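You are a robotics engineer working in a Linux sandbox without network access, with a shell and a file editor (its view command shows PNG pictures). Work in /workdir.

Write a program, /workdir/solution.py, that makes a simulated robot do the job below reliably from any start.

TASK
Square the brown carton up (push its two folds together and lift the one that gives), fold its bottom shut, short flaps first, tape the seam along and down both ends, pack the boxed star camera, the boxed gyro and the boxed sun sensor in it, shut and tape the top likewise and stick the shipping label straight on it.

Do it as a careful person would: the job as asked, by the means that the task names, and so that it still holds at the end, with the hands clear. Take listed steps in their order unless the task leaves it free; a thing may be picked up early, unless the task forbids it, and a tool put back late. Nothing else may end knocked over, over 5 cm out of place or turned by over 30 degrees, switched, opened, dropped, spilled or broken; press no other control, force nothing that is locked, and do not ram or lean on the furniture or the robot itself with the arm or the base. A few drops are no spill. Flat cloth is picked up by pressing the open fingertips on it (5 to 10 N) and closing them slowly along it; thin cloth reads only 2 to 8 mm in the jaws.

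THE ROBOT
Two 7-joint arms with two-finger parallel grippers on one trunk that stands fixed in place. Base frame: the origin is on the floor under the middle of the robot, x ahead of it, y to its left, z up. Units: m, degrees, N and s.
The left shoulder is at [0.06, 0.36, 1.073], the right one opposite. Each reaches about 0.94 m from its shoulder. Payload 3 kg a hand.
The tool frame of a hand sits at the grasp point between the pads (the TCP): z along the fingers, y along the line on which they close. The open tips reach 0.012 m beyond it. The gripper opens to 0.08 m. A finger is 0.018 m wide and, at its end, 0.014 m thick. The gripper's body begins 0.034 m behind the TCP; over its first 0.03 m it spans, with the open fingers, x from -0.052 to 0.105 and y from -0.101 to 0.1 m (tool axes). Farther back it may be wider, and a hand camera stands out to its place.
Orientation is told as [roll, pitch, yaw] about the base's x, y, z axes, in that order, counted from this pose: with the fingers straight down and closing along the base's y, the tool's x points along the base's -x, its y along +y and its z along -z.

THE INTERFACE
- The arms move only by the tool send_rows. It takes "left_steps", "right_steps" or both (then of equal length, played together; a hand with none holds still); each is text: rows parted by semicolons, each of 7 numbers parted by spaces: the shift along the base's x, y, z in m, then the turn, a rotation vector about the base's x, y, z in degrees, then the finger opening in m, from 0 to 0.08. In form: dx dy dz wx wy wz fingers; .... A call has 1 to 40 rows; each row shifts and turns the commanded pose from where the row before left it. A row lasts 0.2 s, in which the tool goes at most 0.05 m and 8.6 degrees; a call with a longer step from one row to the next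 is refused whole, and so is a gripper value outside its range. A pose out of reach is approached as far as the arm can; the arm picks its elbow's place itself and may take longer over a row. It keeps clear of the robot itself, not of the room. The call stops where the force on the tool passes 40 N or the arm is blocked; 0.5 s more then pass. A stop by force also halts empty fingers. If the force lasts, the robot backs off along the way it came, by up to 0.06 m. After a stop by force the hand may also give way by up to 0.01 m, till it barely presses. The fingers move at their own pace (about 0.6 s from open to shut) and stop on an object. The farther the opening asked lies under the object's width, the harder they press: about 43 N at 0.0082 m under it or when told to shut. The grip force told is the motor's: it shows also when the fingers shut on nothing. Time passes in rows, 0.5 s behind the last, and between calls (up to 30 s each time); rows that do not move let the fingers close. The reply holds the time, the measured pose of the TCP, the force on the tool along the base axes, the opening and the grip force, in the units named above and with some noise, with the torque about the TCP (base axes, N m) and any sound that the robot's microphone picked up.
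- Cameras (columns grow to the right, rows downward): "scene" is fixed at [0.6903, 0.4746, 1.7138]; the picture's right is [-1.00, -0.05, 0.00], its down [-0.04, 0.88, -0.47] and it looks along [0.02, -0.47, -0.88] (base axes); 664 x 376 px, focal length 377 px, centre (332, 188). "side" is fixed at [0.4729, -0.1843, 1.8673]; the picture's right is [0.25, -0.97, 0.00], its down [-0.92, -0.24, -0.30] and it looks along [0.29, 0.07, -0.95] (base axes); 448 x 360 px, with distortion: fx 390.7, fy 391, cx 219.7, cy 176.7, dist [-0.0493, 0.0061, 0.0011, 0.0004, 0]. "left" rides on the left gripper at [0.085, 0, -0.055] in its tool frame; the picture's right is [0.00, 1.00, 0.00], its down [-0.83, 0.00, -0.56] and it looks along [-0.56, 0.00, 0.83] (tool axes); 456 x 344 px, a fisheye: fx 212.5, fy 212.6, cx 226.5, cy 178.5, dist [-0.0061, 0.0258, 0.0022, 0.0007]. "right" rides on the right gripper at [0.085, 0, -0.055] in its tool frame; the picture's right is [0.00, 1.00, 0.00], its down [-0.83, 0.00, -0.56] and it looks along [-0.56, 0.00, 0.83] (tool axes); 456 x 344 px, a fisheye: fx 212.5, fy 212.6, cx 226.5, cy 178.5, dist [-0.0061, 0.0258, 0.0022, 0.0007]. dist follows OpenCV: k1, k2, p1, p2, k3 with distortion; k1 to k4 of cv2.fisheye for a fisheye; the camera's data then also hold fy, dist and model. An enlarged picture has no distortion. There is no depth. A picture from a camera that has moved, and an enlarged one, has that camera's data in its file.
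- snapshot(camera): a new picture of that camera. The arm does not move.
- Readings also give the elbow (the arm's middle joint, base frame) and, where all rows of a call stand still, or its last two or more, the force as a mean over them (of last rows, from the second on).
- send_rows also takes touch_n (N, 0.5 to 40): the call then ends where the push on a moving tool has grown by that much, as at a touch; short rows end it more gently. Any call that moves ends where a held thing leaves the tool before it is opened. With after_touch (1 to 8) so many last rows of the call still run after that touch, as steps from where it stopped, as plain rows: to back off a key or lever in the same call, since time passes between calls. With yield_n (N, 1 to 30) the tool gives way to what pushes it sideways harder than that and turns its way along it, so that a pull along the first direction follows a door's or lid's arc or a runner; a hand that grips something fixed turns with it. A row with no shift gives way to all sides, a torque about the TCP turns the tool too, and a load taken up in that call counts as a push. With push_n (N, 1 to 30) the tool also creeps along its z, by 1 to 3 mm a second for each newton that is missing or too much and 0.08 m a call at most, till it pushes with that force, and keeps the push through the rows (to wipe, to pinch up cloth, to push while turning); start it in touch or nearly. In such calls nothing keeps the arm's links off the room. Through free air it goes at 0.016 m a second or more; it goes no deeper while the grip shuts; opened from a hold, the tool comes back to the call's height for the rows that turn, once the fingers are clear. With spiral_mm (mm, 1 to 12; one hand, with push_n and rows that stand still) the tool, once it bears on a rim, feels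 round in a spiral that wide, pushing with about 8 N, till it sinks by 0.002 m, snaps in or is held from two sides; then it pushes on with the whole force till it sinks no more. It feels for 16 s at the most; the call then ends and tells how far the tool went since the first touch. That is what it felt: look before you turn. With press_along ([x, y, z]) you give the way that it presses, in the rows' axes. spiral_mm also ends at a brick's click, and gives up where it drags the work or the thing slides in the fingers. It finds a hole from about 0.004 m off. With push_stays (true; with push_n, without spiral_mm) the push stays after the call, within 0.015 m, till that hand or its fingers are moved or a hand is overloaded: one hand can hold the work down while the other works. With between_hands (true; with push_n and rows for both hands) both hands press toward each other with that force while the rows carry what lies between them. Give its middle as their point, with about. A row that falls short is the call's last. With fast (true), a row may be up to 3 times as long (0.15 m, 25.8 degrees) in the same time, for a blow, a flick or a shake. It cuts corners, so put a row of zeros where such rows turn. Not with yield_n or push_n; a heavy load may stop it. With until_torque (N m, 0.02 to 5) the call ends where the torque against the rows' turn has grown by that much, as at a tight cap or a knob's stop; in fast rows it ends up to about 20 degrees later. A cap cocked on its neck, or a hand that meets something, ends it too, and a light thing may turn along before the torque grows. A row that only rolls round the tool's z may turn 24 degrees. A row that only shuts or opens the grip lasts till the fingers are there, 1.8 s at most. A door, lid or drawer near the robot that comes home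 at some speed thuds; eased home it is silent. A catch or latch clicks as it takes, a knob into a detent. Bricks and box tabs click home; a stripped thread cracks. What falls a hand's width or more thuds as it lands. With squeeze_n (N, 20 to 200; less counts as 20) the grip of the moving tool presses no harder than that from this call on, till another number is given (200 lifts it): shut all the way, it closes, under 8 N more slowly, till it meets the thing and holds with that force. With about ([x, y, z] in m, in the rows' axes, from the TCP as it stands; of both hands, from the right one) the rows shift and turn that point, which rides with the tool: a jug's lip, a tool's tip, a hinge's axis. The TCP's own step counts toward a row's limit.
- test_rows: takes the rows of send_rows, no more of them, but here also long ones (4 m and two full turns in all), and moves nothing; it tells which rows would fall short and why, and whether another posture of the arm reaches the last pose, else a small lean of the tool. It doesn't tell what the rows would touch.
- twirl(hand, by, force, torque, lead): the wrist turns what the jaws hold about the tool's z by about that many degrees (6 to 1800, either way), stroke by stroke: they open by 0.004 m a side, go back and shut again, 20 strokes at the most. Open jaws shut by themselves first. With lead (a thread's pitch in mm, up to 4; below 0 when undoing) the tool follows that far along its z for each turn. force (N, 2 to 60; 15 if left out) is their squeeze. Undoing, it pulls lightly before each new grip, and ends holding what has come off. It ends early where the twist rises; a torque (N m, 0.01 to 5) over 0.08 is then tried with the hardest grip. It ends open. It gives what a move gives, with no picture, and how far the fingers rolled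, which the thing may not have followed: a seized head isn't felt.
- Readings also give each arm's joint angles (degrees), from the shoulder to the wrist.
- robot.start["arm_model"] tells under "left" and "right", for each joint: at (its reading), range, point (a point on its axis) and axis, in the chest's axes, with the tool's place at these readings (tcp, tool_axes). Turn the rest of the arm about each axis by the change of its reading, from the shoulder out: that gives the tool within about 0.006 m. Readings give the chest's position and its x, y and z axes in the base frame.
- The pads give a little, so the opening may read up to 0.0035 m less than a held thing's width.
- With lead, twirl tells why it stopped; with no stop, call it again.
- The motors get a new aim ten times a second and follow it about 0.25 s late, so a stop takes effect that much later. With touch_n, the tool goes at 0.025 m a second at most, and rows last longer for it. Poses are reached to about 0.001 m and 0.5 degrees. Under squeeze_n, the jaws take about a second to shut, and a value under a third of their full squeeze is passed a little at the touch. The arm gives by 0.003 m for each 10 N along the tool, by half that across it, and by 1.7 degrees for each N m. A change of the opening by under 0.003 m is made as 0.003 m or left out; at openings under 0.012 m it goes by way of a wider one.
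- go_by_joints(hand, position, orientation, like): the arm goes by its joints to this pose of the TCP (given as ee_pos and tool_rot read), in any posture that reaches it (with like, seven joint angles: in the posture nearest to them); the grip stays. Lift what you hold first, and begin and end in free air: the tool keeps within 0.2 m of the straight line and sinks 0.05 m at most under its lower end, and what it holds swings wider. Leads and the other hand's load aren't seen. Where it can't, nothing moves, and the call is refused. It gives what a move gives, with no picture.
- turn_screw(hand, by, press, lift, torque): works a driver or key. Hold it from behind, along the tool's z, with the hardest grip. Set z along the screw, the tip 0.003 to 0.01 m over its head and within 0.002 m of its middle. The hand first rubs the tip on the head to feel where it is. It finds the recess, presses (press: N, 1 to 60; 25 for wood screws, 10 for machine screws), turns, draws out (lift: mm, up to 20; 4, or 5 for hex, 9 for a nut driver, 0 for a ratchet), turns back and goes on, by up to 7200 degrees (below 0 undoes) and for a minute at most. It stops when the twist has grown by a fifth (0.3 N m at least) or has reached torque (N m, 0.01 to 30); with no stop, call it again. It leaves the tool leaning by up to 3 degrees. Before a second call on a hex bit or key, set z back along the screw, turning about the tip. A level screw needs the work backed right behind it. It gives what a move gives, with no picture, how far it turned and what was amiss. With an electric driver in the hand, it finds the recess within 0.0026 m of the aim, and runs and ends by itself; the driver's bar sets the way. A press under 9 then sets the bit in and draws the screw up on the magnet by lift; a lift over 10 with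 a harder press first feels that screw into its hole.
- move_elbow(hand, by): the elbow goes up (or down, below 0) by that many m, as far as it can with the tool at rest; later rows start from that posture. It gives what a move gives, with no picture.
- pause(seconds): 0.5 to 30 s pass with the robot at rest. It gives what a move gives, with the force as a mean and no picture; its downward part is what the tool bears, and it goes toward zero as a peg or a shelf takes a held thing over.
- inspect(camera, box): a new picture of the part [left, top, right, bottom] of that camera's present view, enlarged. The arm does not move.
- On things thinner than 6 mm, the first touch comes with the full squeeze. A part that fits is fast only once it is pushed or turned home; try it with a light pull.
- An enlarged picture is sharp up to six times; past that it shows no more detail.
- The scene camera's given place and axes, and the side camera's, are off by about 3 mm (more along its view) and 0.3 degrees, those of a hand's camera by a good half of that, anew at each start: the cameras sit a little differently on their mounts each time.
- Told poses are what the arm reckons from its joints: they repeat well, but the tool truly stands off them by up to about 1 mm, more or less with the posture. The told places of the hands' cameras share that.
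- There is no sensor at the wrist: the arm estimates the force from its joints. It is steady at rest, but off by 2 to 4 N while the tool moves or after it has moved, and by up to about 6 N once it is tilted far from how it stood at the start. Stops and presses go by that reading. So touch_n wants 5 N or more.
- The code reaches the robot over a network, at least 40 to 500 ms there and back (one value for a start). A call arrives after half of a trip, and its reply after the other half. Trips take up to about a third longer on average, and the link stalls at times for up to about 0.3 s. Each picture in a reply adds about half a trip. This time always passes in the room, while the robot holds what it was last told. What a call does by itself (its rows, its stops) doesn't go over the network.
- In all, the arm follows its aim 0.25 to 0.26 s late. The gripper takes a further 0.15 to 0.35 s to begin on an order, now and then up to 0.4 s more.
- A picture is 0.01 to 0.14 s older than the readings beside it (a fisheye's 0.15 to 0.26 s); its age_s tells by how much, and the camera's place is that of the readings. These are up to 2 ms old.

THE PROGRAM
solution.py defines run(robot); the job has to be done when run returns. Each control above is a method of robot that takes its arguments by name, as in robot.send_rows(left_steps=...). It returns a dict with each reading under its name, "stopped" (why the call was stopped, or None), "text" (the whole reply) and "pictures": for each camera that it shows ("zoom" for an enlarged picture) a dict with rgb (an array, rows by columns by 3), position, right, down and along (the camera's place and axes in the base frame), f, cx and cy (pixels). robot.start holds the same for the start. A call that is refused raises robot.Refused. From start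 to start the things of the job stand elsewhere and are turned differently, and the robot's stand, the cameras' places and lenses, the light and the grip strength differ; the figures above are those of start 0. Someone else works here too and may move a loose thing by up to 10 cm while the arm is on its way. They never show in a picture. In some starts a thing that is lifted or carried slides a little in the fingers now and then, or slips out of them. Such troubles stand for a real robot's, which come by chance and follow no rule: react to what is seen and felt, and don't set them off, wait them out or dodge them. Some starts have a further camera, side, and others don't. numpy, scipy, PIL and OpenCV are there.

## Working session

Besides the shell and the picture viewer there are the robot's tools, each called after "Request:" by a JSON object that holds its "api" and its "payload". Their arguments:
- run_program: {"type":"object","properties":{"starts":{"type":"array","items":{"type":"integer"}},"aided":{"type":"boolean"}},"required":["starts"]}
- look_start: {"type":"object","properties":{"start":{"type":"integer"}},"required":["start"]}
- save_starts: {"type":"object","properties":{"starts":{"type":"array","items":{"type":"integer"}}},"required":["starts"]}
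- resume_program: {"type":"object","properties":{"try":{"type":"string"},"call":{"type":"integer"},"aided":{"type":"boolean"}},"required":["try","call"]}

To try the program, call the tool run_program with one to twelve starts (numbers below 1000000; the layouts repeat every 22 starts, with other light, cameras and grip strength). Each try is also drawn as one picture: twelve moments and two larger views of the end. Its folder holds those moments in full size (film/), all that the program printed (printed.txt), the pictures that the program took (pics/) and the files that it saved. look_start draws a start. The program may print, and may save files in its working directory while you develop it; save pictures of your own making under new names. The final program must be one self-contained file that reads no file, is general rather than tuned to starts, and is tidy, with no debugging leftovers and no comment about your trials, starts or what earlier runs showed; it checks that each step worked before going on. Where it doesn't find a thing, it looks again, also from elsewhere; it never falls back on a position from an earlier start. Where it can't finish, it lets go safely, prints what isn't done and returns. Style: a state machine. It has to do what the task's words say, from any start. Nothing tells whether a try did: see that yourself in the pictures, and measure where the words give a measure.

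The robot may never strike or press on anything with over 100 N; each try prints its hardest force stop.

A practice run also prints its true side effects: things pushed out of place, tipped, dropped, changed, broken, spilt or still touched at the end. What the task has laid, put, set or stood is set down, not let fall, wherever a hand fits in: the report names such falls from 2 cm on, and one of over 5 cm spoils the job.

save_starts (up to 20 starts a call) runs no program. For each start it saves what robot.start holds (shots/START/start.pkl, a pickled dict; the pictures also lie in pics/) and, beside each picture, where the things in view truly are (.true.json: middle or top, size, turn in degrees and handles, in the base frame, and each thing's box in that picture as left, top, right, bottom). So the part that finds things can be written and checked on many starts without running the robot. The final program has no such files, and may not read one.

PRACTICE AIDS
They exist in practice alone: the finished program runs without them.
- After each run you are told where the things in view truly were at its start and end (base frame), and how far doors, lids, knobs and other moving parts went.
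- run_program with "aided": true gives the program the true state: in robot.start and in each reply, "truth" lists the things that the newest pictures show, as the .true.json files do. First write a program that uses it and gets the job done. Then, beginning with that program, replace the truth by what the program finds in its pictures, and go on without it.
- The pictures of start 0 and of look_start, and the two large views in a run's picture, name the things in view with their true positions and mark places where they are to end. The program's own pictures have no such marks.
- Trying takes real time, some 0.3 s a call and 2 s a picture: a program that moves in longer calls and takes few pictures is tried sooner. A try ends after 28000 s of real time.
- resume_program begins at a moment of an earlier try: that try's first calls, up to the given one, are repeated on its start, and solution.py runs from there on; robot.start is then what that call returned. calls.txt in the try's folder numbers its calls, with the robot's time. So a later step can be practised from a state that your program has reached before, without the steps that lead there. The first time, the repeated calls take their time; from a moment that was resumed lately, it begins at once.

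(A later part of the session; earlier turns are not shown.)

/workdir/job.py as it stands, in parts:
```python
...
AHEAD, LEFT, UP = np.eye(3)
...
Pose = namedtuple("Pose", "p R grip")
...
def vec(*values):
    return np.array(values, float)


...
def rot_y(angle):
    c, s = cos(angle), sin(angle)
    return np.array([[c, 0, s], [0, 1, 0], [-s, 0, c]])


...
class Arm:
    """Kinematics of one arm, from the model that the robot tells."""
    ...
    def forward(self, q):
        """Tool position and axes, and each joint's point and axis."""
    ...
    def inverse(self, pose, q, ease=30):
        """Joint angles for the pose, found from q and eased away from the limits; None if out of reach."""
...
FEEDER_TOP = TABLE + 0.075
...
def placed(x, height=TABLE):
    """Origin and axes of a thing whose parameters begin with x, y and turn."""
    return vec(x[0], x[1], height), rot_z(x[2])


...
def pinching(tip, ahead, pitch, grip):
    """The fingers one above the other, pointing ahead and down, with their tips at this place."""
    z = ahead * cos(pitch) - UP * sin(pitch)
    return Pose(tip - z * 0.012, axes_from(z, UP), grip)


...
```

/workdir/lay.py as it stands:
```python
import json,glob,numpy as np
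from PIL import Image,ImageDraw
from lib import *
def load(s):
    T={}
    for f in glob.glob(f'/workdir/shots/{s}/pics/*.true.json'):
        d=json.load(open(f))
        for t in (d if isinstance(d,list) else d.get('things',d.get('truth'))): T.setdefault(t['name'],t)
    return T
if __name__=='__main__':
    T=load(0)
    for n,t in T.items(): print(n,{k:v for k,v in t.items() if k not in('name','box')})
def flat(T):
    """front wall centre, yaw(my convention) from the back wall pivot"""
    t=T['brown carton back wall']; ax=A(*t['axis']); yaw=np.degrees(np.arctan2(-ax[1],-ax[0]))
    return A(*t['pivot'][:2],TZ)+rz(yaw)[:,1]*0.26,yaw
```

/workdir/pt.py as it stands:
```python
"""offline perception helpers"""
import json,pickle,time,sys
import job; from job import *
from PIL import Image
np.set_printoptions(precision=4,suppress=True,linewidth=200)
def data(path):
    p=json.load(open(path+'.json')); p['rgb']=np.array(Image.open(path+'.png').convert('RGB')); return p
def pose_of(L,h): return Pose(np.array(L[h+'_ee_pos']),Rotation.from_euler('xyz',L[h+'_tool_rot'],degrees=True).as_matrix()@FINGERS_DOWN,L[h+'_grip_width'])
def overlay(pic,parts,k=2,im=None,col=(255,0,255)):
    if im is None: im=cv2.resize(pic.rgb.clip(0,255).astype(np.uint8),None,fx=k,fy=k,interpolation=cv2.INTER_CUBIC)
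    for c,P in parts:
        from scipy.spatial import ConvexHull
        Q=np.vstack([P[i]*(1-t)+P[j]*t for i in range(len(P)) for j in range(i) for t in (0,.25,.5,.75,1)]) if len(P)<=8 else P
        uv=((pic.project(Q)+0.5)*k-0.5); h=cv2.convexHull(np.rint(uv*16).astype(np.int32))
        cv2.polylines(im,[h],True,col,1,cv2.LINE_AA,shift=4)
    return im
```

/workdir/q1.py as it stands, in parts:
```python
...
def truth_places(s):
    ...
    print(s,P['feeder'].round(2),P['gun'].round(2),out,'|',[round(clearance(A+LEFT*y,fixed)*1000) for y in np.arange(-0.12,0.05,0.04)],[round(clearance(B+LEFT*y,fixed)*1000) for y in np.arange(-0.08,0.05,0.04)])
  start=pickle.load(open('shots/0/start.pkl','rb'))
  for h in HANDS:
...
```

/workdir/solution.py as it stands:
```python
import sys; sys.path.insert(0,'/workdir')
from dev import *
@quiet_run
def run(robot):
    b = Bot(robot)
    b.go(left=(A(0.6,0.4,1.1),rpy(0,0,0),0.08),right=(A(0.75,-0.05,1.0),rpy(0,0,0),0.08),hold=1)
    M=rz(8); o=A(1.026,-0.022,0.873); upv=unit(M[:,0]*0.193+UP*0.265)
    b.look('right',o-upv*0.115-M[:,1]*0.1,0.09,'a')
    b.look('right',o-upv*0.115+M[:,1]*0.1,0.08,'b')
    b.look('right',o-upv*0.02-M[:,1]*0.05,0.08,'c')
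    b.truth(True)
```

```bash
cd /workdir && ls runs | sed -n '38,50p'; for r in 039_start0 040_start0 041_start0; do echo == $r; cut -c1-220 runs/$r/solution.py | tail -n +4; cut -c1-230 runs/$r/log.txt | head -30; done
```

```text
042_start0
042_start1
042_start10
042_start2
042_start3
042_start4
042_start5
042_start6
042_start7
042_start8
042_start9
043_start1
== 039_start0
def run(robot):
    b = Bot(robot); b.snap('scene','s0')
    def lab(tag): T=b.truth()['shipping label']; print(tag,T['centre'],T['yaw'],T['tilt'],T['foot_top_z'],b.last['left_force'],b.last['right_force'],b.last['stopped'],b.q('left').round(),b.q('right').round(),[l for l in 
    O=A(0.6655,-0.052,0.8455); a=rz(-20)[:,0]; s=rz(-20)[:,1]; F=O+a*0.05
    joints(b,'right',*campose(O-a*0.113-up*0.05,O-a*0.26-s*0.05+up*0.08),[-30,50,50,100,-30,60,-60]); b.look('right',O-a*0.113-up*0.05,0.08,'s1')
    def pose(th,p,r=0.076,dz=0,g=0.0):
        H=F+(-a*C(th)+up*S(th))*r+up*dz
        return pinchpose(H+(-a*C(p)+up*S(p))*0.026,a,p,g)
    pr=lambda x,dz,lat=-0.01,g=0.024: holdpose(O+a*x+s*lat+up*dz,-s,50,g,a)
    joints(b,'right',*off(pr(0.02,0.08),-s*0.08)[:2],[-30,50,50,100,-30,60,-60]); b.show()
    b.go(left=pinchpose(A(0.68,0.25,0.96),rz(24)[:,0],38,0),quiet=True)
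    b.go(left=pose(48,38,dz=0.04),quiet=True); lab('above')
    b.go(left=[pose(48,38,dz=0.005),pose(30,42,0.075),pose(15,46,0.0755),pose(3,48,0.076)],v=0.03,w=15,quiet=True); lab('laid')
    b.go(right=pr(0.015,0.03),v=0.1,quiet=True); b.look('right',O,0.09,'s2')
    b.go(right=pr(0.015,-0.006),v=0.03,hold=3,quiet=True); lab('press'); b.look('right',O,0.09,'s3')
    hr=pr(0.015,-0.006)
    b.go(left=pose(3,48,0.076,g=0.014),right=hr,hold=3,quiet=True); lab('open')
    p,R,g=pose(3,48,0.076,g=0.014); b.go(left=(p-R[:,2]*0.012,R,0.02),right=hr,v=0.02,quiet=True); lab('back'); b.look('right',O,0.09,'s4')
    b.go(left=(p-R[:,2]*0.03-a*0.01,R,0.02),right=hr,v=0.02,quiet=True); lab('back'); b.look('right',O,0.09,'s5')
    b.go(left=(p-R[:,2]*0.1,R,0.02),right=hr,v=0.05,quiet=True); lab('back')
    b.go(left=(A(0.55,0.3,1.05),R,0.02),right=pr(0.015,0.03),quiet=True); lab('up'); b.look('right',O,0.09,'s6')
    b.go(right=[pr(-0.026,0.03)],quiet=True);b.go(right=[pr(-0.026,-0.006)],v=0.03,hold=3,quiet=True); lab('press2')
    b.go(right=[pr(-0.026,0.05)],quiet=True); lab('up'); b.look('right',O,0.09,'s7'); b.go(right=off(pr(0,0.15),-s*0.15),quiet=True);  b.look('scene',O,0.14,'s8')
cmd restored
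[5 t=598.6 w=26]  L p=[0.6931, 0.2611, 0.8971] r=[51.9, 0.0, -66.0] F=[-2.1, 0.8, 1.5] T=[0.04, -0.19, -0.34] g=0.0004/42.7 q=[4, 24, 7, 119, -109, 30, 42]
[5 t=598.6 w=26]  R p=[0.6504, -0.1527, 0.9399] r=[-0.1, 50.0, -110.1] F=[-0.7, 4.2, -1.8] T=[-0.49, -0.45, -0.25] g=0.05/0.0 q=[33, 20, -22, 121, 86, 46, 56]
above [0.673, -0.057, 0.925] -110.0 50 [0.884, 0.967] [-2.7, 1.9, 3.3] [-0.4, -0.4, 0.4] None [  15.   27.   18.  107. -111.   15.   23.] [ 33.  20. -22. 121.  86.  46.  56.] []
laid [0.665, -0.054, 0.862] -110.0 10 [0.844, 0.88] [-0.6, -0.4, 2.7] [-1.3, 0.0, 0.1] None [  16.   34.   16.  108. -103.   14.   15.] [ 33.  20. -22. 121.  86.  46.  56.] []
press [0.665, -0.052, 0.861] -110.0 5 [0.844, 0.877] [-1.4, 4.4, -2.2] [0.6, -5.5, 11.1] None [  16.   34.   16.  108. -104.   14.   15.] [ 35.  35. -17. 109.  97.  44.  52.] []
open [0.662, -0.051, 0.858] -111.0 2 [0.844, 0.871] [0.3, 0.1, 4.0] [-2.1, -3.8, 9.8] None [  16.   34.   16.  108. -104.   13.   15.] [ 35.  35. -17. 109.  97.  43.  52.] []
back [0.658, -0.049, 0.847] -111.0 2 [0.844, 0.849] [-0.4, 0.9, 2.0] [-1.3, -2.7, 8.9] None [  16.   32.   17.  110. -104.   13.   16.] [ 35.  35. -17. 109.  97.  43.  52.] []
back [0.658, -0.049, 0.847] -111.0 2 [0.844, 0.851] [0.4, 0.3, 2.5] [-1.7, -2.4, 9.5] None [  16.   27.   17.  115. -105.   13.   18.] [ 35.  35. -17. 109.  97.  43.  52.] []
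back [0.658, -0.049, 0.848] -111.0 1 [0.844, 0.851] [-0.1, 0.2, 1.9] [-1.0, -1.9, 8.7] None [ 15.  16.  18. 124. -96.  12.  12.] [ 36.  35. -17. 109.  97.  43.  52.] []
up [0.658, -0.049, 0.846] -111.0 0 [0.844, 0.847] [-1.9, -1.2, 2.4] [-1.3, 0.8, -1.1] None [ 52. -23. -56. 155. -46.   1. -73.] [ 36.  31. -18. 111.  94.  42.  56.] []
press2 [0.658, -0.049, 0.846] -111.0 0 [0.844, 0.847] [-2.5, 1.0, 2.9] [-0.7, 0.5, 10.1] None [ 52. -23. -55. 155. -46.   1. -72.] [ 37.  31. -15. 115. 101.  40.  48.] []
up [0.658, -0.049, 0.848] -111.0 0 [0.844, 0.851] [-2.7, -0.2, 2.1] [0.0, 0.8, -1.4] None [ 52. -23. -55. 155. -46.   1. -72.] [ 38.  24. -15. 118.  95.  38.  55.] []
== 040_start0
== 041_start0cut: runs/040_start0/solution.py: No such file or directory
cut: runs/040_start0/log.txt: No such file or directory
cut: runs/041_start0/solution.py: No such file or directory
cut: runs/041_start0/log.txt: No such file or directory
```

```bash
cd /workdir && ls runs | tr '\n' ' '; for r in 037_start0 038_start0; do echo == $r; cut -c1-200 runs/$r/solution.py | tail -n 22; cut -c1-200 runs/$r/log.txt | tail -n 22; done
```

```text
003_start0 004_start0 005_start0 006_start0 007_start0 008_start0 009_start0 010_start0 011_start0 012_start0 013_start0 014_start0 015_start0 016_start0 017_start0 018_start0 019_start0 020_start0 021_start0 022_start0 023_start0 024_start0 025_start0 026_start0 027_start0 028_start0 029_start0 030_start0 031_start0 032_start0 033_start0 034_start0 035_start0 036_start0 037_start0 038_start0 039_start0 042_start0 042_start1 042_start10 042_start2 042_start3 042_start4 042_start5 042_start6 042_start7 042_start8 042_start9 043_start1 == 037_start0
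import sys; sys.path.insert(0,'/workdir')
from dev import *
@quiet_run
def run(robot):
    b = Bot(robot); b.snap('scene','s0')
    def lab(tag): T=b.truth()['shipping label']; print(tag,T['centre'],T['yaw'],T['tilt'],T['foot_top_z'],b.last['left_force'],b.last['right_force'],b.last['stopped'],b.q('left').round())
    O=A(0.6635,-0.051,0.8455); a=rz(-20)[:,0]; s=rz(-20)[:,1]; F=O+a*0.055
    def pose(th,p,r=0.076,dz=0,g=0.0):
        H=F+(-a*C(th)+up*S(th))*r+up*dz
        return pinchpose(H+(-a*C(p)+up*S(p))*0.019,a,p,g)
    b.go(left=pinchpose(A(0.68,0.25,0.96),rz(24)[:,0],38,0),quiet=True)
    b.go(left=pose(48,38,dz=0.04),quiet=True); lab('above')
    joints(b,'right',*campose(O+up*0.02,O-s*0.2+up*0.12+a*0.03),[-30,50,50,100,-30,60,-60])
    b.go(left=pose(48,38,dz=0.01),v=0.05,quiet=True); lab('near'); b.look('right',O,0.09,'s1')
    for i,(th,p,r) in enumerate(((45,39,0.0755),(30,45,0.075),(15,52,0.075),(1,58,0.0757))):
        b.go(left=pose(th,p,r),v=0.03,w=15,quiet=True); lab(f'{th}'); b.look('right',O,0.09,f's{i+2}')
    b.go(left=pose(1,58,0.0757,g=0.012),hold=3,quiet=True); lab('open'); b.look('right',O,0.09,'s6')
    p,R,g=pose(1,58,0.0757,g=0.012); b.go(left=(p-R[:,2]*0.015,R,0.014),v=0.02,quiet=True); lab('back'); b.look('right',O,0.09,'s7')
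    b.go(left=(p-R[:,2]*0.04,R,0.014),v=0.03,quiet=True); lab('back'); b.look('right',O,0.09,'s8')
cmd restored
above [0.679, -0.057, 0.918] -110.0 49 [0.876, 0.96] [-2.6, 0.7, 3.6] [-0.6, -0.2, 0.9] None [  17.   28.   16.  106. -111.   14.   23.]
near [0.68, -0.057, 0.888] -110.0 50 [0.846, 0.93] [-0.9, 0.3, 3.9] [-4.1, 1.7, -3.5] None [  16.   32.   17.  104. -119.   15.   29.]
45 [0.683, -0.058, 0.881] -110.0 41 [0.844, 0.917] [-0.7, 1.0, 4.6] [-3.7, 1.7, -3.9] None [  17.   33.   16.  104. -118.   15.   29.]
30 [0.678, -0.056, 0.874] -110.0 31 [0.844, 0.904] [-1.6, 0.5, 4.4] [-3.7, 1.5, -3.8] None [  17.   33.   15.  106. -105.   12.   17.]
15 [0.673, -0.054, 0.866] -110.0 20 [0.844, 0.888] [-0.1, 1.0, 3.2] [-2.7, 0.5, -6.2] None [ 16.  34.  16. 108. -86.  12.  -3.]
1 [0.673, -0.055, 0.861] -110.0 0 [0.844, 0.877] [0.2, 2.6, 13.4] [-2.2, 0.5, -6.6] None [ 12.  36.  21. 108. -72.  16. -18.]
open [0.675, -0.055, 0.859] -110.0 15 [0.844, 0.874] [-0.7, 1.5, 3.5] [-2.5, 0.4, -6.4] None [ 12.  36.  21. 108. -72.  16. -18.]
back [0.666, -0.052, 0.863] -109.0 19 [0.845, 0.882] [-1.2, 0.4, 2.0] [-2.2, 0.5, -6.5] None [ 11.  34.  22. 110. -70.  16. -19.]
back [0.649, -0.045, 0.874] -110.0 31 [0.845, 0.903] [-0.6, 0.7, 0.2] [-2.2, 0.6, -6.7] None [ 10.  30.  24. 114. -68.  16. -20.]
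== 038_start0
import sys; sys.path.insert(0,'/workdir')
from dev import *
@quiet_run
def run(robot):
    b = Bot(robot); K=('k top flap','front top flap')
    b.snap('scene','s0')
    O=A(0.6635,-0.051,0.847)
    tape(b,O,rz(70),K)
    joints(b,'left',A(0.6,0.35,1.1),rpy(0,0,0),[-16,1,22,121,0,58,7])
    G=A(0.761,-0.351,0.769)+rz(-7)@A(-0.037,-0.0165,0)
    joints(b,'right',A(0.65,-0.36,1.1),rpy(0,0,-7),[0,20,0,110,0,60,10])
    gunback(b,G,-7); b.look('scene',O,0.16,'s1')
    L=A(0.844,0.329,0.815); a=rz(24)[:,0]; H=L-a*0.019
    p,R,_=pinchpose(H-a*0.07+up*0.05,a,40,0.03)
    joints(b,'left',p,R,[1,46,4,94,-116,27,43])
    b.go(left=pinchpose(H-a*0.06+up*0.006,a,40,0.04),v=0.1,quiet=True)
    b.go(left=pinchpose(H-a*0.016+up*0.006,a,40,0.04),v=0.04,quiet=True); b.look('left',H,0.05,'s2')
    T=H+(-a*C(40)+up*S(40))*0.022
    b.go(left=pinchpose(T,a,40,0.02),v=0.03); b.look('left',H,0.05,'s3')
    b.go(left=pinchpose(T,a,40,0.0),hold=4); b.look('left',H,0.05,'s4'); b.truth(('label',))
    b.go(left=[pinchpose(T-a*0.04+up*0.005,a,40,0.0),pinchpose(T-a*0.12+up*0.06,a,38,0.0)],v=0.05); b.truth(('label',))
18 t542 down back top flap=90.3 front top flap=90.3 c [0.64, -0.123, 0.792] 160.0 90 | L [0.6567, 0.0191, 0.8595] [-0.1, 0.0, 22.7] | R [0.3826, 0.0505, 0.8355] [-8.8, 3.7, -5.3] 
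      roller 0.1241 -0.0651 0.0007 [ -23.   55.   52.  142.  131.   59. -111.] ['heard: rip, snap, rip']
19 t545 tilt-55 back top flap=90.3 front top flap=90.3 c [0.641, -0.124, 0.792] 160.0 90 | L [0.6571, 0.0191, 0.8594] [0.7, -0.3, 22.5] | R [0.4301, 0.033, 0.9171] [-2.6, 2.4, -7.9] 
      roller 0.1235 -0.0634 -0.001 [-39.  51.  68. 142. 131.  46. -75.] ['heard: rip, rip']
20 t546 tilt-45 back top flap=90.3 front top flap=90.3 c [0.641, -0.124, 0.792] 160.0 90 | L [0.6571, 0.0191, 0.8594] [0.5, 0.5, 22.6] | R [0.4526, 0.0247, 0.937] [-3.3, 3.6, -6.3] 
      roller 0.1235 -0.0624 -0.0004 [-43.  52.  72. 141. 129.  42. -62.] []
21 t547 tilt-35 back top flap=90.3 front top flap=90.3 c [0.641, -0.124, 0.792] 160.0 90 | L [0.6571, 0.0191, 0.8594] [0.6, 0.6, 22.7] | R [0.4745, 0.0171, 0.9534] [-6.7, 1.2, -6.4] 
      roller 0.128 -0.061 -0.0 [-46.  55.  75. 138. 126.  37. -51.] ['heard: snap']
22 t548 pull back top flap=90.3 front top flap=90.3 c [0.641, -0.124, 0.792] 160.0 90 | L [0.6571, 0.0191, 0.8594] [0.6, 0.2, 22.4] | R [0.4326, 0.0322, 0.9623] [-0.2, 2.8, -5.9] 
      roller 0.1725 -0.0521 -0.0007 [-46.  52.  78. 143. 134.  40. -56.] []
23 t550 away back top flap=90.3 front top flap=90.3 c [0.641, -0.124, 0.792] 160.0 90 | L [0.6571, 0.0191, 0.8594] [0.6, 1.4, 22.3] | R [0.4324, 0.0324, 1.1124] [-0.6, 1.1, -7.7] 
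      roller 0.1725 0.0981 -0.0006 [-62.  48. 105. 141. 145.  24. -50.] []
24 t552 free back top flap=90.3 front top flap=90.3 c [0.641, -0.124, 0.792] 160.0 90 | L [0.6891, 0.1125, 0.9194] [-0.2, -1.1, 1.3] | R [0.4327, 0.0325, 1.1126] [-1.1, 2.6, -6.3] 
     TEXT: ['hardest press of base, trunk or arm so far: 44 N', 'stops so far: 1']
[38 t=580.5 w=226]  L p=[0.8024, 0.3107, 0.8371] r=[50.3, 0.1, -66.2] F=[-2.0, 0.6, 1.5] T=[-0.13, -0.15, -0.35] g=0.0199/0.0 q=[-1, 45, 5, 94, -106, 23, 32]
     TEXT: ['hardest press of base, trunk or arm so far: 44 N', 'stops so far: 2, the hardest at 40 N', 'stopped in row 1 (left hand): the force on the tool passed its limit at 40 N (the readings are 
[41 t=582.7 w=233]  L p=[0.8037, 0.3118, 0.8386] r=[50.8, 0.1, -66.3] F=[-1.5, 1.2, 3.9] T=[-0.26, -0.09, -0.26] g=0.0004/43.0 q=[0, 45, 5, 94, -107, 24, 33]
     STOP: stopped in row 1 (left hand): the force on the tool passed its limit at 40 N (the readings are from after the stop); the commanded pose is now the measured one
   truth: shipping label: [0.852, 0.332, 0.827] y-67.0 t0; label feeder: [0.867, 0.339, 0.777] y-66.0 t0
     TEXT: ['hardest press of base, trunk or arm so far: 44 N', 'stops so far: 2, the hardest at 40 N']
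[44 t=587.6 w=247]  L p=[0.6927, 0.2614, 0.897] r=[51.8, 0.0, -65.9] F=[-1.6, 1.4, 2.1] T=[-0.09, -0.05, -0.26] g=0.0004/43.5 q=[4, 24, 7, 119, -109, 30, 42]
   truth: shipping label: [0.728, 0.276, 0.856] y-66.0 t50; label feeder: [0.867, 0.339, 0.777] y-66.0 t0
```

```bash
cd /workdir && cat > t18.py <<'E'
from pt import *
from q1 import truth_places
start=pickle.load(open('shots/0/start.pkl','rb')); arm=Arm(start,'left')
rng=np.random.default_rng(0)
def quality(q):
    p,R,P,ax=arm.forward(q); J=np.vstack([np.cross(ax,p-P).T,0.3*ax.T])
    return np.linalg.svd(J,compute_uv=False)[-1], np.minimum(q-arm.range[:,0],arm.range[:,1]-q).min()
for s in map(int,sys.argv[1:]):
    x=truth_places(s)['feeder']; label,M=placed(x,FEEDER_TOP); ahead=M[:,0]; crease=label-ahead*0.019
    out=f'{s} {x.round(2)}'
    for pitch in (28,36,44):
        def at(back,up,pitch=pitch): return pinching(crease-ahead*back+UP*up,ahead,pitch,0.03)
        res=[]
        for sw in (-50,-25,0,25,50):
          for q5,q6 in ((-120,35),(120,35),(0,-20),(-60,-20),(60,-20)):
            q=arm.inverse(at(0.02,0.001),vec(-sw*0.8,45,sw,100,q5,q6,-90-q5),ease=0)
            if q is None: continue
            q2=arm.inverse(at(0.07,0.02),q,ease=0); q3=None if q2 is None else arm.inverse(at(0.1,0.075,max(pitch,38)),q2,ease=0)
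            if q3 is None: continue
            Q=np.array([quality(v) for v in (q,q2,q3)]).min(0); P=arm.forward(q)[2]
            res.append((min(Q[0]*200,Q[1]),int(Q[0]*1000),int(Q[1]),q.round().astype(int).tolist()))
        out+=f' | {max(res)[1:] if res else None}'
    print(out.replace(', ',','),flush=True)
E
python3 t18.py 0 1 2 3 4 5 6 7 8 9 10 > m1.txt & python3 t18.py 11 12 13 14 15 16 17 18 19 20 21 > m2.txt; wait; cat m1.txt m2.txt
```

```text
0 [ 0.84  0.33 24.  ] | (122,27,[-28,55,41,100,-137,52,37]) | (120,36,[-30,56,42,98,-127,46,28]) | (112,42,[-31,56,43,96,-115,42,17])
1 [ 0.78  0.42 -2.  ] | (103,0,[51,62,-57,115,162,43,-209]) | (102,0,[43,53,-49,111,149,33,-209]) | (66,16,[-48,52,40,102,-141,10,15])
2 [ 0.9   0.39 26.  ] | (115,27,[-29,62,39,86,-136,45,31]) | (106,36,[-30,63,40,84,-124,41,19]) | (103,27,[31,64,-37,89,12,-2,-53])
3 [ 0.86  0.44 15.  ] | (83,9,[-40,58,40,94,-153,33,37]) | (85,23,[-40,58,39,91,-138,26,23]) | (75,40,[-40,58,39,90,-118,23,5])
4 [0.69 0.42 5.  ] | None | (115,0,[60,52,-58,129,161,35,-209]) | (71,8,[-57,40,46,123,-152,22,34])
5 [ 0.71  0.38 12.  ] | (80,3,[-27,32,27,128,-160,43,66]) | (89,12,[-48,40,45,126,-151,37,45]) | (78,24,[-48,40,45,123,-139,30,33])
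6 [0.79 0.43 0.  ] | (107,0,[-78,94,71,109,-164,33,-13]) | (82,0,[-52,55,45,103,-161,17,31]) | (64,19,[-47,52,39,100,-138,11,13])
7 [  0.85   0.46 -20.  ] | (117,15,[-62,80,62,103,3,-16,-170]) | (114,19,[-55,68,53,103,6,-12,-160]) | (110,25,[-48,60,41,101,-9,-5,-135])
8 [  0.85   0.46 -22.  ] | (119,17,[-61,80,62,102,3,-14,-171]) | (114,21,[-54,69,50,101,-10,-10,-146]) | (112,27,[-48,61,42,100,-9,-3,-137])
9 [0.82 0.44 5.  ] | None | (80,7,[-48,56,43,99,-153,19,29]) | (62,26,[-45,54,37,97,-131,13,10])
10 [  0.92   0.43 -22.  ] | (102,17,[-48,82,59,84,7,-7,-170]) | (109,25,[-42,73,47,83,0,-3,-150]) | (107,33,[-34,66,36,81,4,4,-144])
11 [0.79 0.43 0.  ] | (107,0,[-78,94,71,109,-164,33,-13]) | (82,0,[-52,55,45,103,-161,17,31]) | (64,19,[-47,52,39,100,-138,11,13])
12 [ 0.87  0.45 22.  ] | (95,18,[-37,58,38,92,-145,38,35]) | (94,30,[-38,59,39,89,-131,32,22]) | (87,39,[-38,59,40,88,-115,30,7])
13 [  0.83   0.41 -17.  ] | (108,3,[-58,79,61,109,4,-27,-167]) | (110,8,[-47,63,46,108,-4,-21,-140]) | (99,16,[-39,55,36,108,-3,-14,-130])
14 [0.76 0.29 8.  ] | (75,11,[-1,35,9,117,-153,37,70]) | (99,19,[-37,46,44,117,-144,38,38]) | (89,32,[-38,46,45,114,-131,33,25])
15 [ 0.84  0.42 14.  ] | (87,9,[-40,55,41,100,-155,36,40]) | (89,21,[-40,55,40,98,-141,29,27]) | (79,37,[-40,55,40,96,-123,25,11])
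16 [0.85 0.44 3.  ] | (79,0,[40,64,-50,97,162,30,-209]) | (74,9,[-45,60,41,90,-150,15,23]) | (51,31,[-40,57,34,89,-123,10,2])
17 [  0.91   0.2  -12.  ] | (52,1,[-24,72,44,72,-157,15,24]) | (49,22,[-20,70,38,70,-129,10,2]) | (73,16,[9,59,2,86,-1,-10,-92])
18 [  0.92   0.41 -10.  ] | (86,2,[-39,77,51,87,5,-25,-151]) | (91,10,[-29,66,33,87,2,-17,-129]) | (82,20,[-21,60,24,86,13,-7,-130])
19 [  0.83   0.33 -32.  ] | (125,17,[-56,80,62,107,1,-15,-171]) | (112,20,[-49,68,56,106,15,-11,-171]) | (114,26,[-41,59,45,106,5,-5,-151])
20 [0.67 0.45 9.  ] | None | (116,0,[60,52,-60,132,163,35,-209]) | (63,6,[-60,38,46,127,-153,23,38])
21 [  0.71   0.43 -16.  ] | (108,0,[-87,87,66,115,-164,13,-18]) | (104,0,[-76,67,59,113,-164,8,3]) | (95,5,[-56,49,45,133,-2,-26,-137])
```

```bash
cd /workdir && cat > t18.py <<'E'
from pt import *
from q1 import truth_places
start=pickle.load(open('shots/0/start.pkl','rb')); arm=Arm(start,'left')
def quality(q):
    p,R,P,ax=arm.forward(q); J=np.vstack([np.cross(ax,p-P).T,0.3*ax.T])
    return np.linalg.svd(J,compute_uv=False)[-1], np.minimum(q-arm.range[:,0],arm.range[:,1]-q).min()
def pin(tip,ahead,pitch,phi):
    R=pinching(tip,ahead,pitch,0.03).R@rot_y(phi); return Pose(tip-R[:,2]*0.012,R,0.03)
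for s in map(int,sys.argv[1:]):
    if s<22: x=truth_places(s)['feeder']; label,M=placed(x,FEEDER_TOP)
    else: x=vec(0.643+0.01,(-0.05,0.03)[s-22]+0.028,-18); label,M=placed(x,0.846)
    ahead=M[:,0]; crease=label-ahead*0.019
    out=f'{s} {x.round(2)}'
    for phi in (-30,0,20,40):
        def at(back,up,pitch=36 if s<22 else 46): return pin(crease-ahead*back+UP*up,ahead,pitch,phi)
        res=[]
        for sw in (0,25,50):
          for q5,q6 in ((-120,35),(0,-20),(60,-20)):
            q=arm.inverse(at(0.02,0.001),vec(-sw*0.8,45,sw,100,q5,q6,-90-q5),ease=0)
            if q is None: continue
            q2=arm.inverse(at(0.06,0.02),q,ease=0); q3=None if q2 is None else arm.inverse(at(0.08,0.075,38),q2,ease=0)
            if q3 is None: continue
            Q=np.array([quality(v) for v in (q,q2,q3)]).min(0); P=arm.forward(q)[2]
            res.append((min(Q[0]*250,Q[1]),int(Q[0]*1000),int(Q[1]),q[[2,3,4,5,6]].round().astype(int).tolist()))
        out+=f' | {max(res)[1:] if res else None}'
    print(out.replace(', ',','),flush=True)
E
python3 t18.py 0 1 2 3 4 5 6 7 8 9 10 > m1.txt & python3 t18.py 12 13 14 15 16 17 18 19 20 21 22 23 > m2.txt; wait; cat m1.txt m2.txt
```

```text
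0 [ 0.84  0.33 24.  ] | (86,0,[52,91,-164,16,41]) | (120,36,[42,98,-127,46,28]) | (137,41,[40,91,-111,67,21]) | (104,32,[37,73,-101,88,15])
1 [ 0.78  0.42 -2.  ] | (131,24,[64,116,13,-4,-167]) | (81,0,[46,104,-163,17,32]) | (99,20,[39,112,-143,39,28]) | (142,37,[36,112,-126,62,23])
2 [ 0.9   0.39 26.  ] | (60,5,[48,71,-156,5,32]) | (106,36,[40,84,-124,41,19]) | (116,34,[37,77,-110,63,14]) | (66,23,[34,54,-101,83,5])
3 [ 0.86  0.44 15.  ] | (114,10,[55,101,-4,-17,-134]) | (83,24,[39,91,-138,26,23]) | (124,41,[37,93,-122,50,18]) | (128,38,[34,84,-110,72,13])
4 [0.69 0.42 5.  ] | (134,9,[61,137,-6,-21,-150]) | (84,0,[53,127,-164,31,40]) | (96,25,[22,129,-139,42,47]) | (137,33,[22,126,-115,61,36])
5 [ 0.71  0.38 12.  ] | (110,0,[64,114,-164,10,8]) | (91,12,[45,126,-151,37,45]) | (124,35,[42,126,-127,57,35]) | (152,42,[24,118,-103,69,32])
6 [0.79 0.43 0.  ] | (128,24,[64,114,14,-5,-166]) | (79,1,[45,103,-161,17,31]) | (100,22,[38,110,-141,40,27]) | (144,39,[36,109,-125,63,22])
7 [  0.85   0.46 -20.  ] | (107,25,[55,85,14,34,-172]) | (114,19,[53,103,6,-12,-160]) | (72,1,[40,88,-159,14,17]) | (92,16,[17,96,-144,33,29])
8 [  0.85   0.46 -22.  ] | (104,25,[54,83,14,37,-173]) | (106,21,[54,101,16,-9,-171]) | (72,1,[41,86,-160,12,16]) | (90,14,[18,95,-146,32,29])
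9 [0.82 0.44 5.  ] | (120,21,[63,110,15,-9,-164]) | (76,8,[43,99,-153,19,29]) | (107,29,[38,105,-135,42,23]) | (148,44,[35,102,-120,65,19])
10 [  0.92   0.43 -22.  ] | (64,18,[49,57,16,45,-169]) | (109,25,[47,83,0,-3,-150]) | (42,15,[32,64,-138,5,0]) | (94,21,[33,78,-140,34,7])
12 [ 0.87  0.45 22.  ] | (107,4,[51,98,2,-23,-131]) | (94,31,[39,89,-131,32,22]) | (127,40,[36,88,-116,55,16]) | (109,34,[34,74,-105,77,11])
13 [  0.83   0.41 -17.  ] | (123,26,[58,96,13,22,-170]) | (110,9,[46,108,-4,-21,-140]) | (79,6,[40,97,-154,23,21]) | (104,25,[18,101,-136,41,27])
14 [0.76 0.29 8.  ] | (103,0,[63,106,-164,11,15]) | (99,19,[44,117,-144,38,38]) | (139,40,[43,116,-123,60,30]) | (149,53,[26,106,-100,72,27])
15 [ 0.84  0.42 14.  ] | (115,7,[54,107,-6,-21,-132]) | (87,22,[40,98,-141,29,27]) | (129,41,[38,99,-123,52,21]) | (136,41,[35,90,-110,74,16])
16 [0.85 0.44 3.  ] | (117,23,[61,102,16,-3,-164]) | (70,10,[41,90,-150,15,23]) | (103,29,[37,98,-134,39,19]) | (141,43,[34,95,-121,62,16])
17 [  0.91   0.2  -12.  ] | (101,22,[56,82,20,5,-162]) | (49,25,[38,70,-129,10,2]) | (101,33,[41,79,-128,39,5]) | (115,31,[38,75,-121,63,4])
18 [  0.92   0.41 -10.  ] | (100,23,[53,77,19,21,-167]) | (86,11,[38,87,13,-17,-143]) | (75,24,[37,77,-135,24,5]) | (116,35,[34,80,-128,49,7])
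19 [  0.83   0.33 -32.  ] | (111,26,[56,89,12,35,-173]) | (112,20,[56,106,15,-11,-171]) | (78,0,[43,92,-164,13,19]) | (94,11,[21,101,-149,34,31])
20 [0.67 0.45 9.  ] | (126,6,[60,140,-10,-24,-146]) | (79,0,[54,131,-164,34,41]) | (103,24,[41,134,-139,50,40]) | (130,31,[-1,128,-109,53,41])
21 [  0.71   0.43 -16.  ] | (145,28,[63,123,9,13,-173]) | (104,0,[59,113,-164,8,3]) | (100,0,[54,124,-164,34,23]) | (103,19,[-3,125,-142,42,50])
22 [  0.65  -0.02 -18.  ] | (75,7,[52,101,-149,-1,25]) | (101,35,[52,115,-122,35,15]) | (135,45,[53,113,-111,60,12]) | (142,54,[36,104,-94,75,12])
23 [  0.65   0.06 -18.  ] | (129,3,[60,133,6,-21,-132]) | (90,25,[52,121,-129,28,19]) | (114,36,[52,123,-115,53,15]) | (142,43,[14,115,-90,58,16])
```

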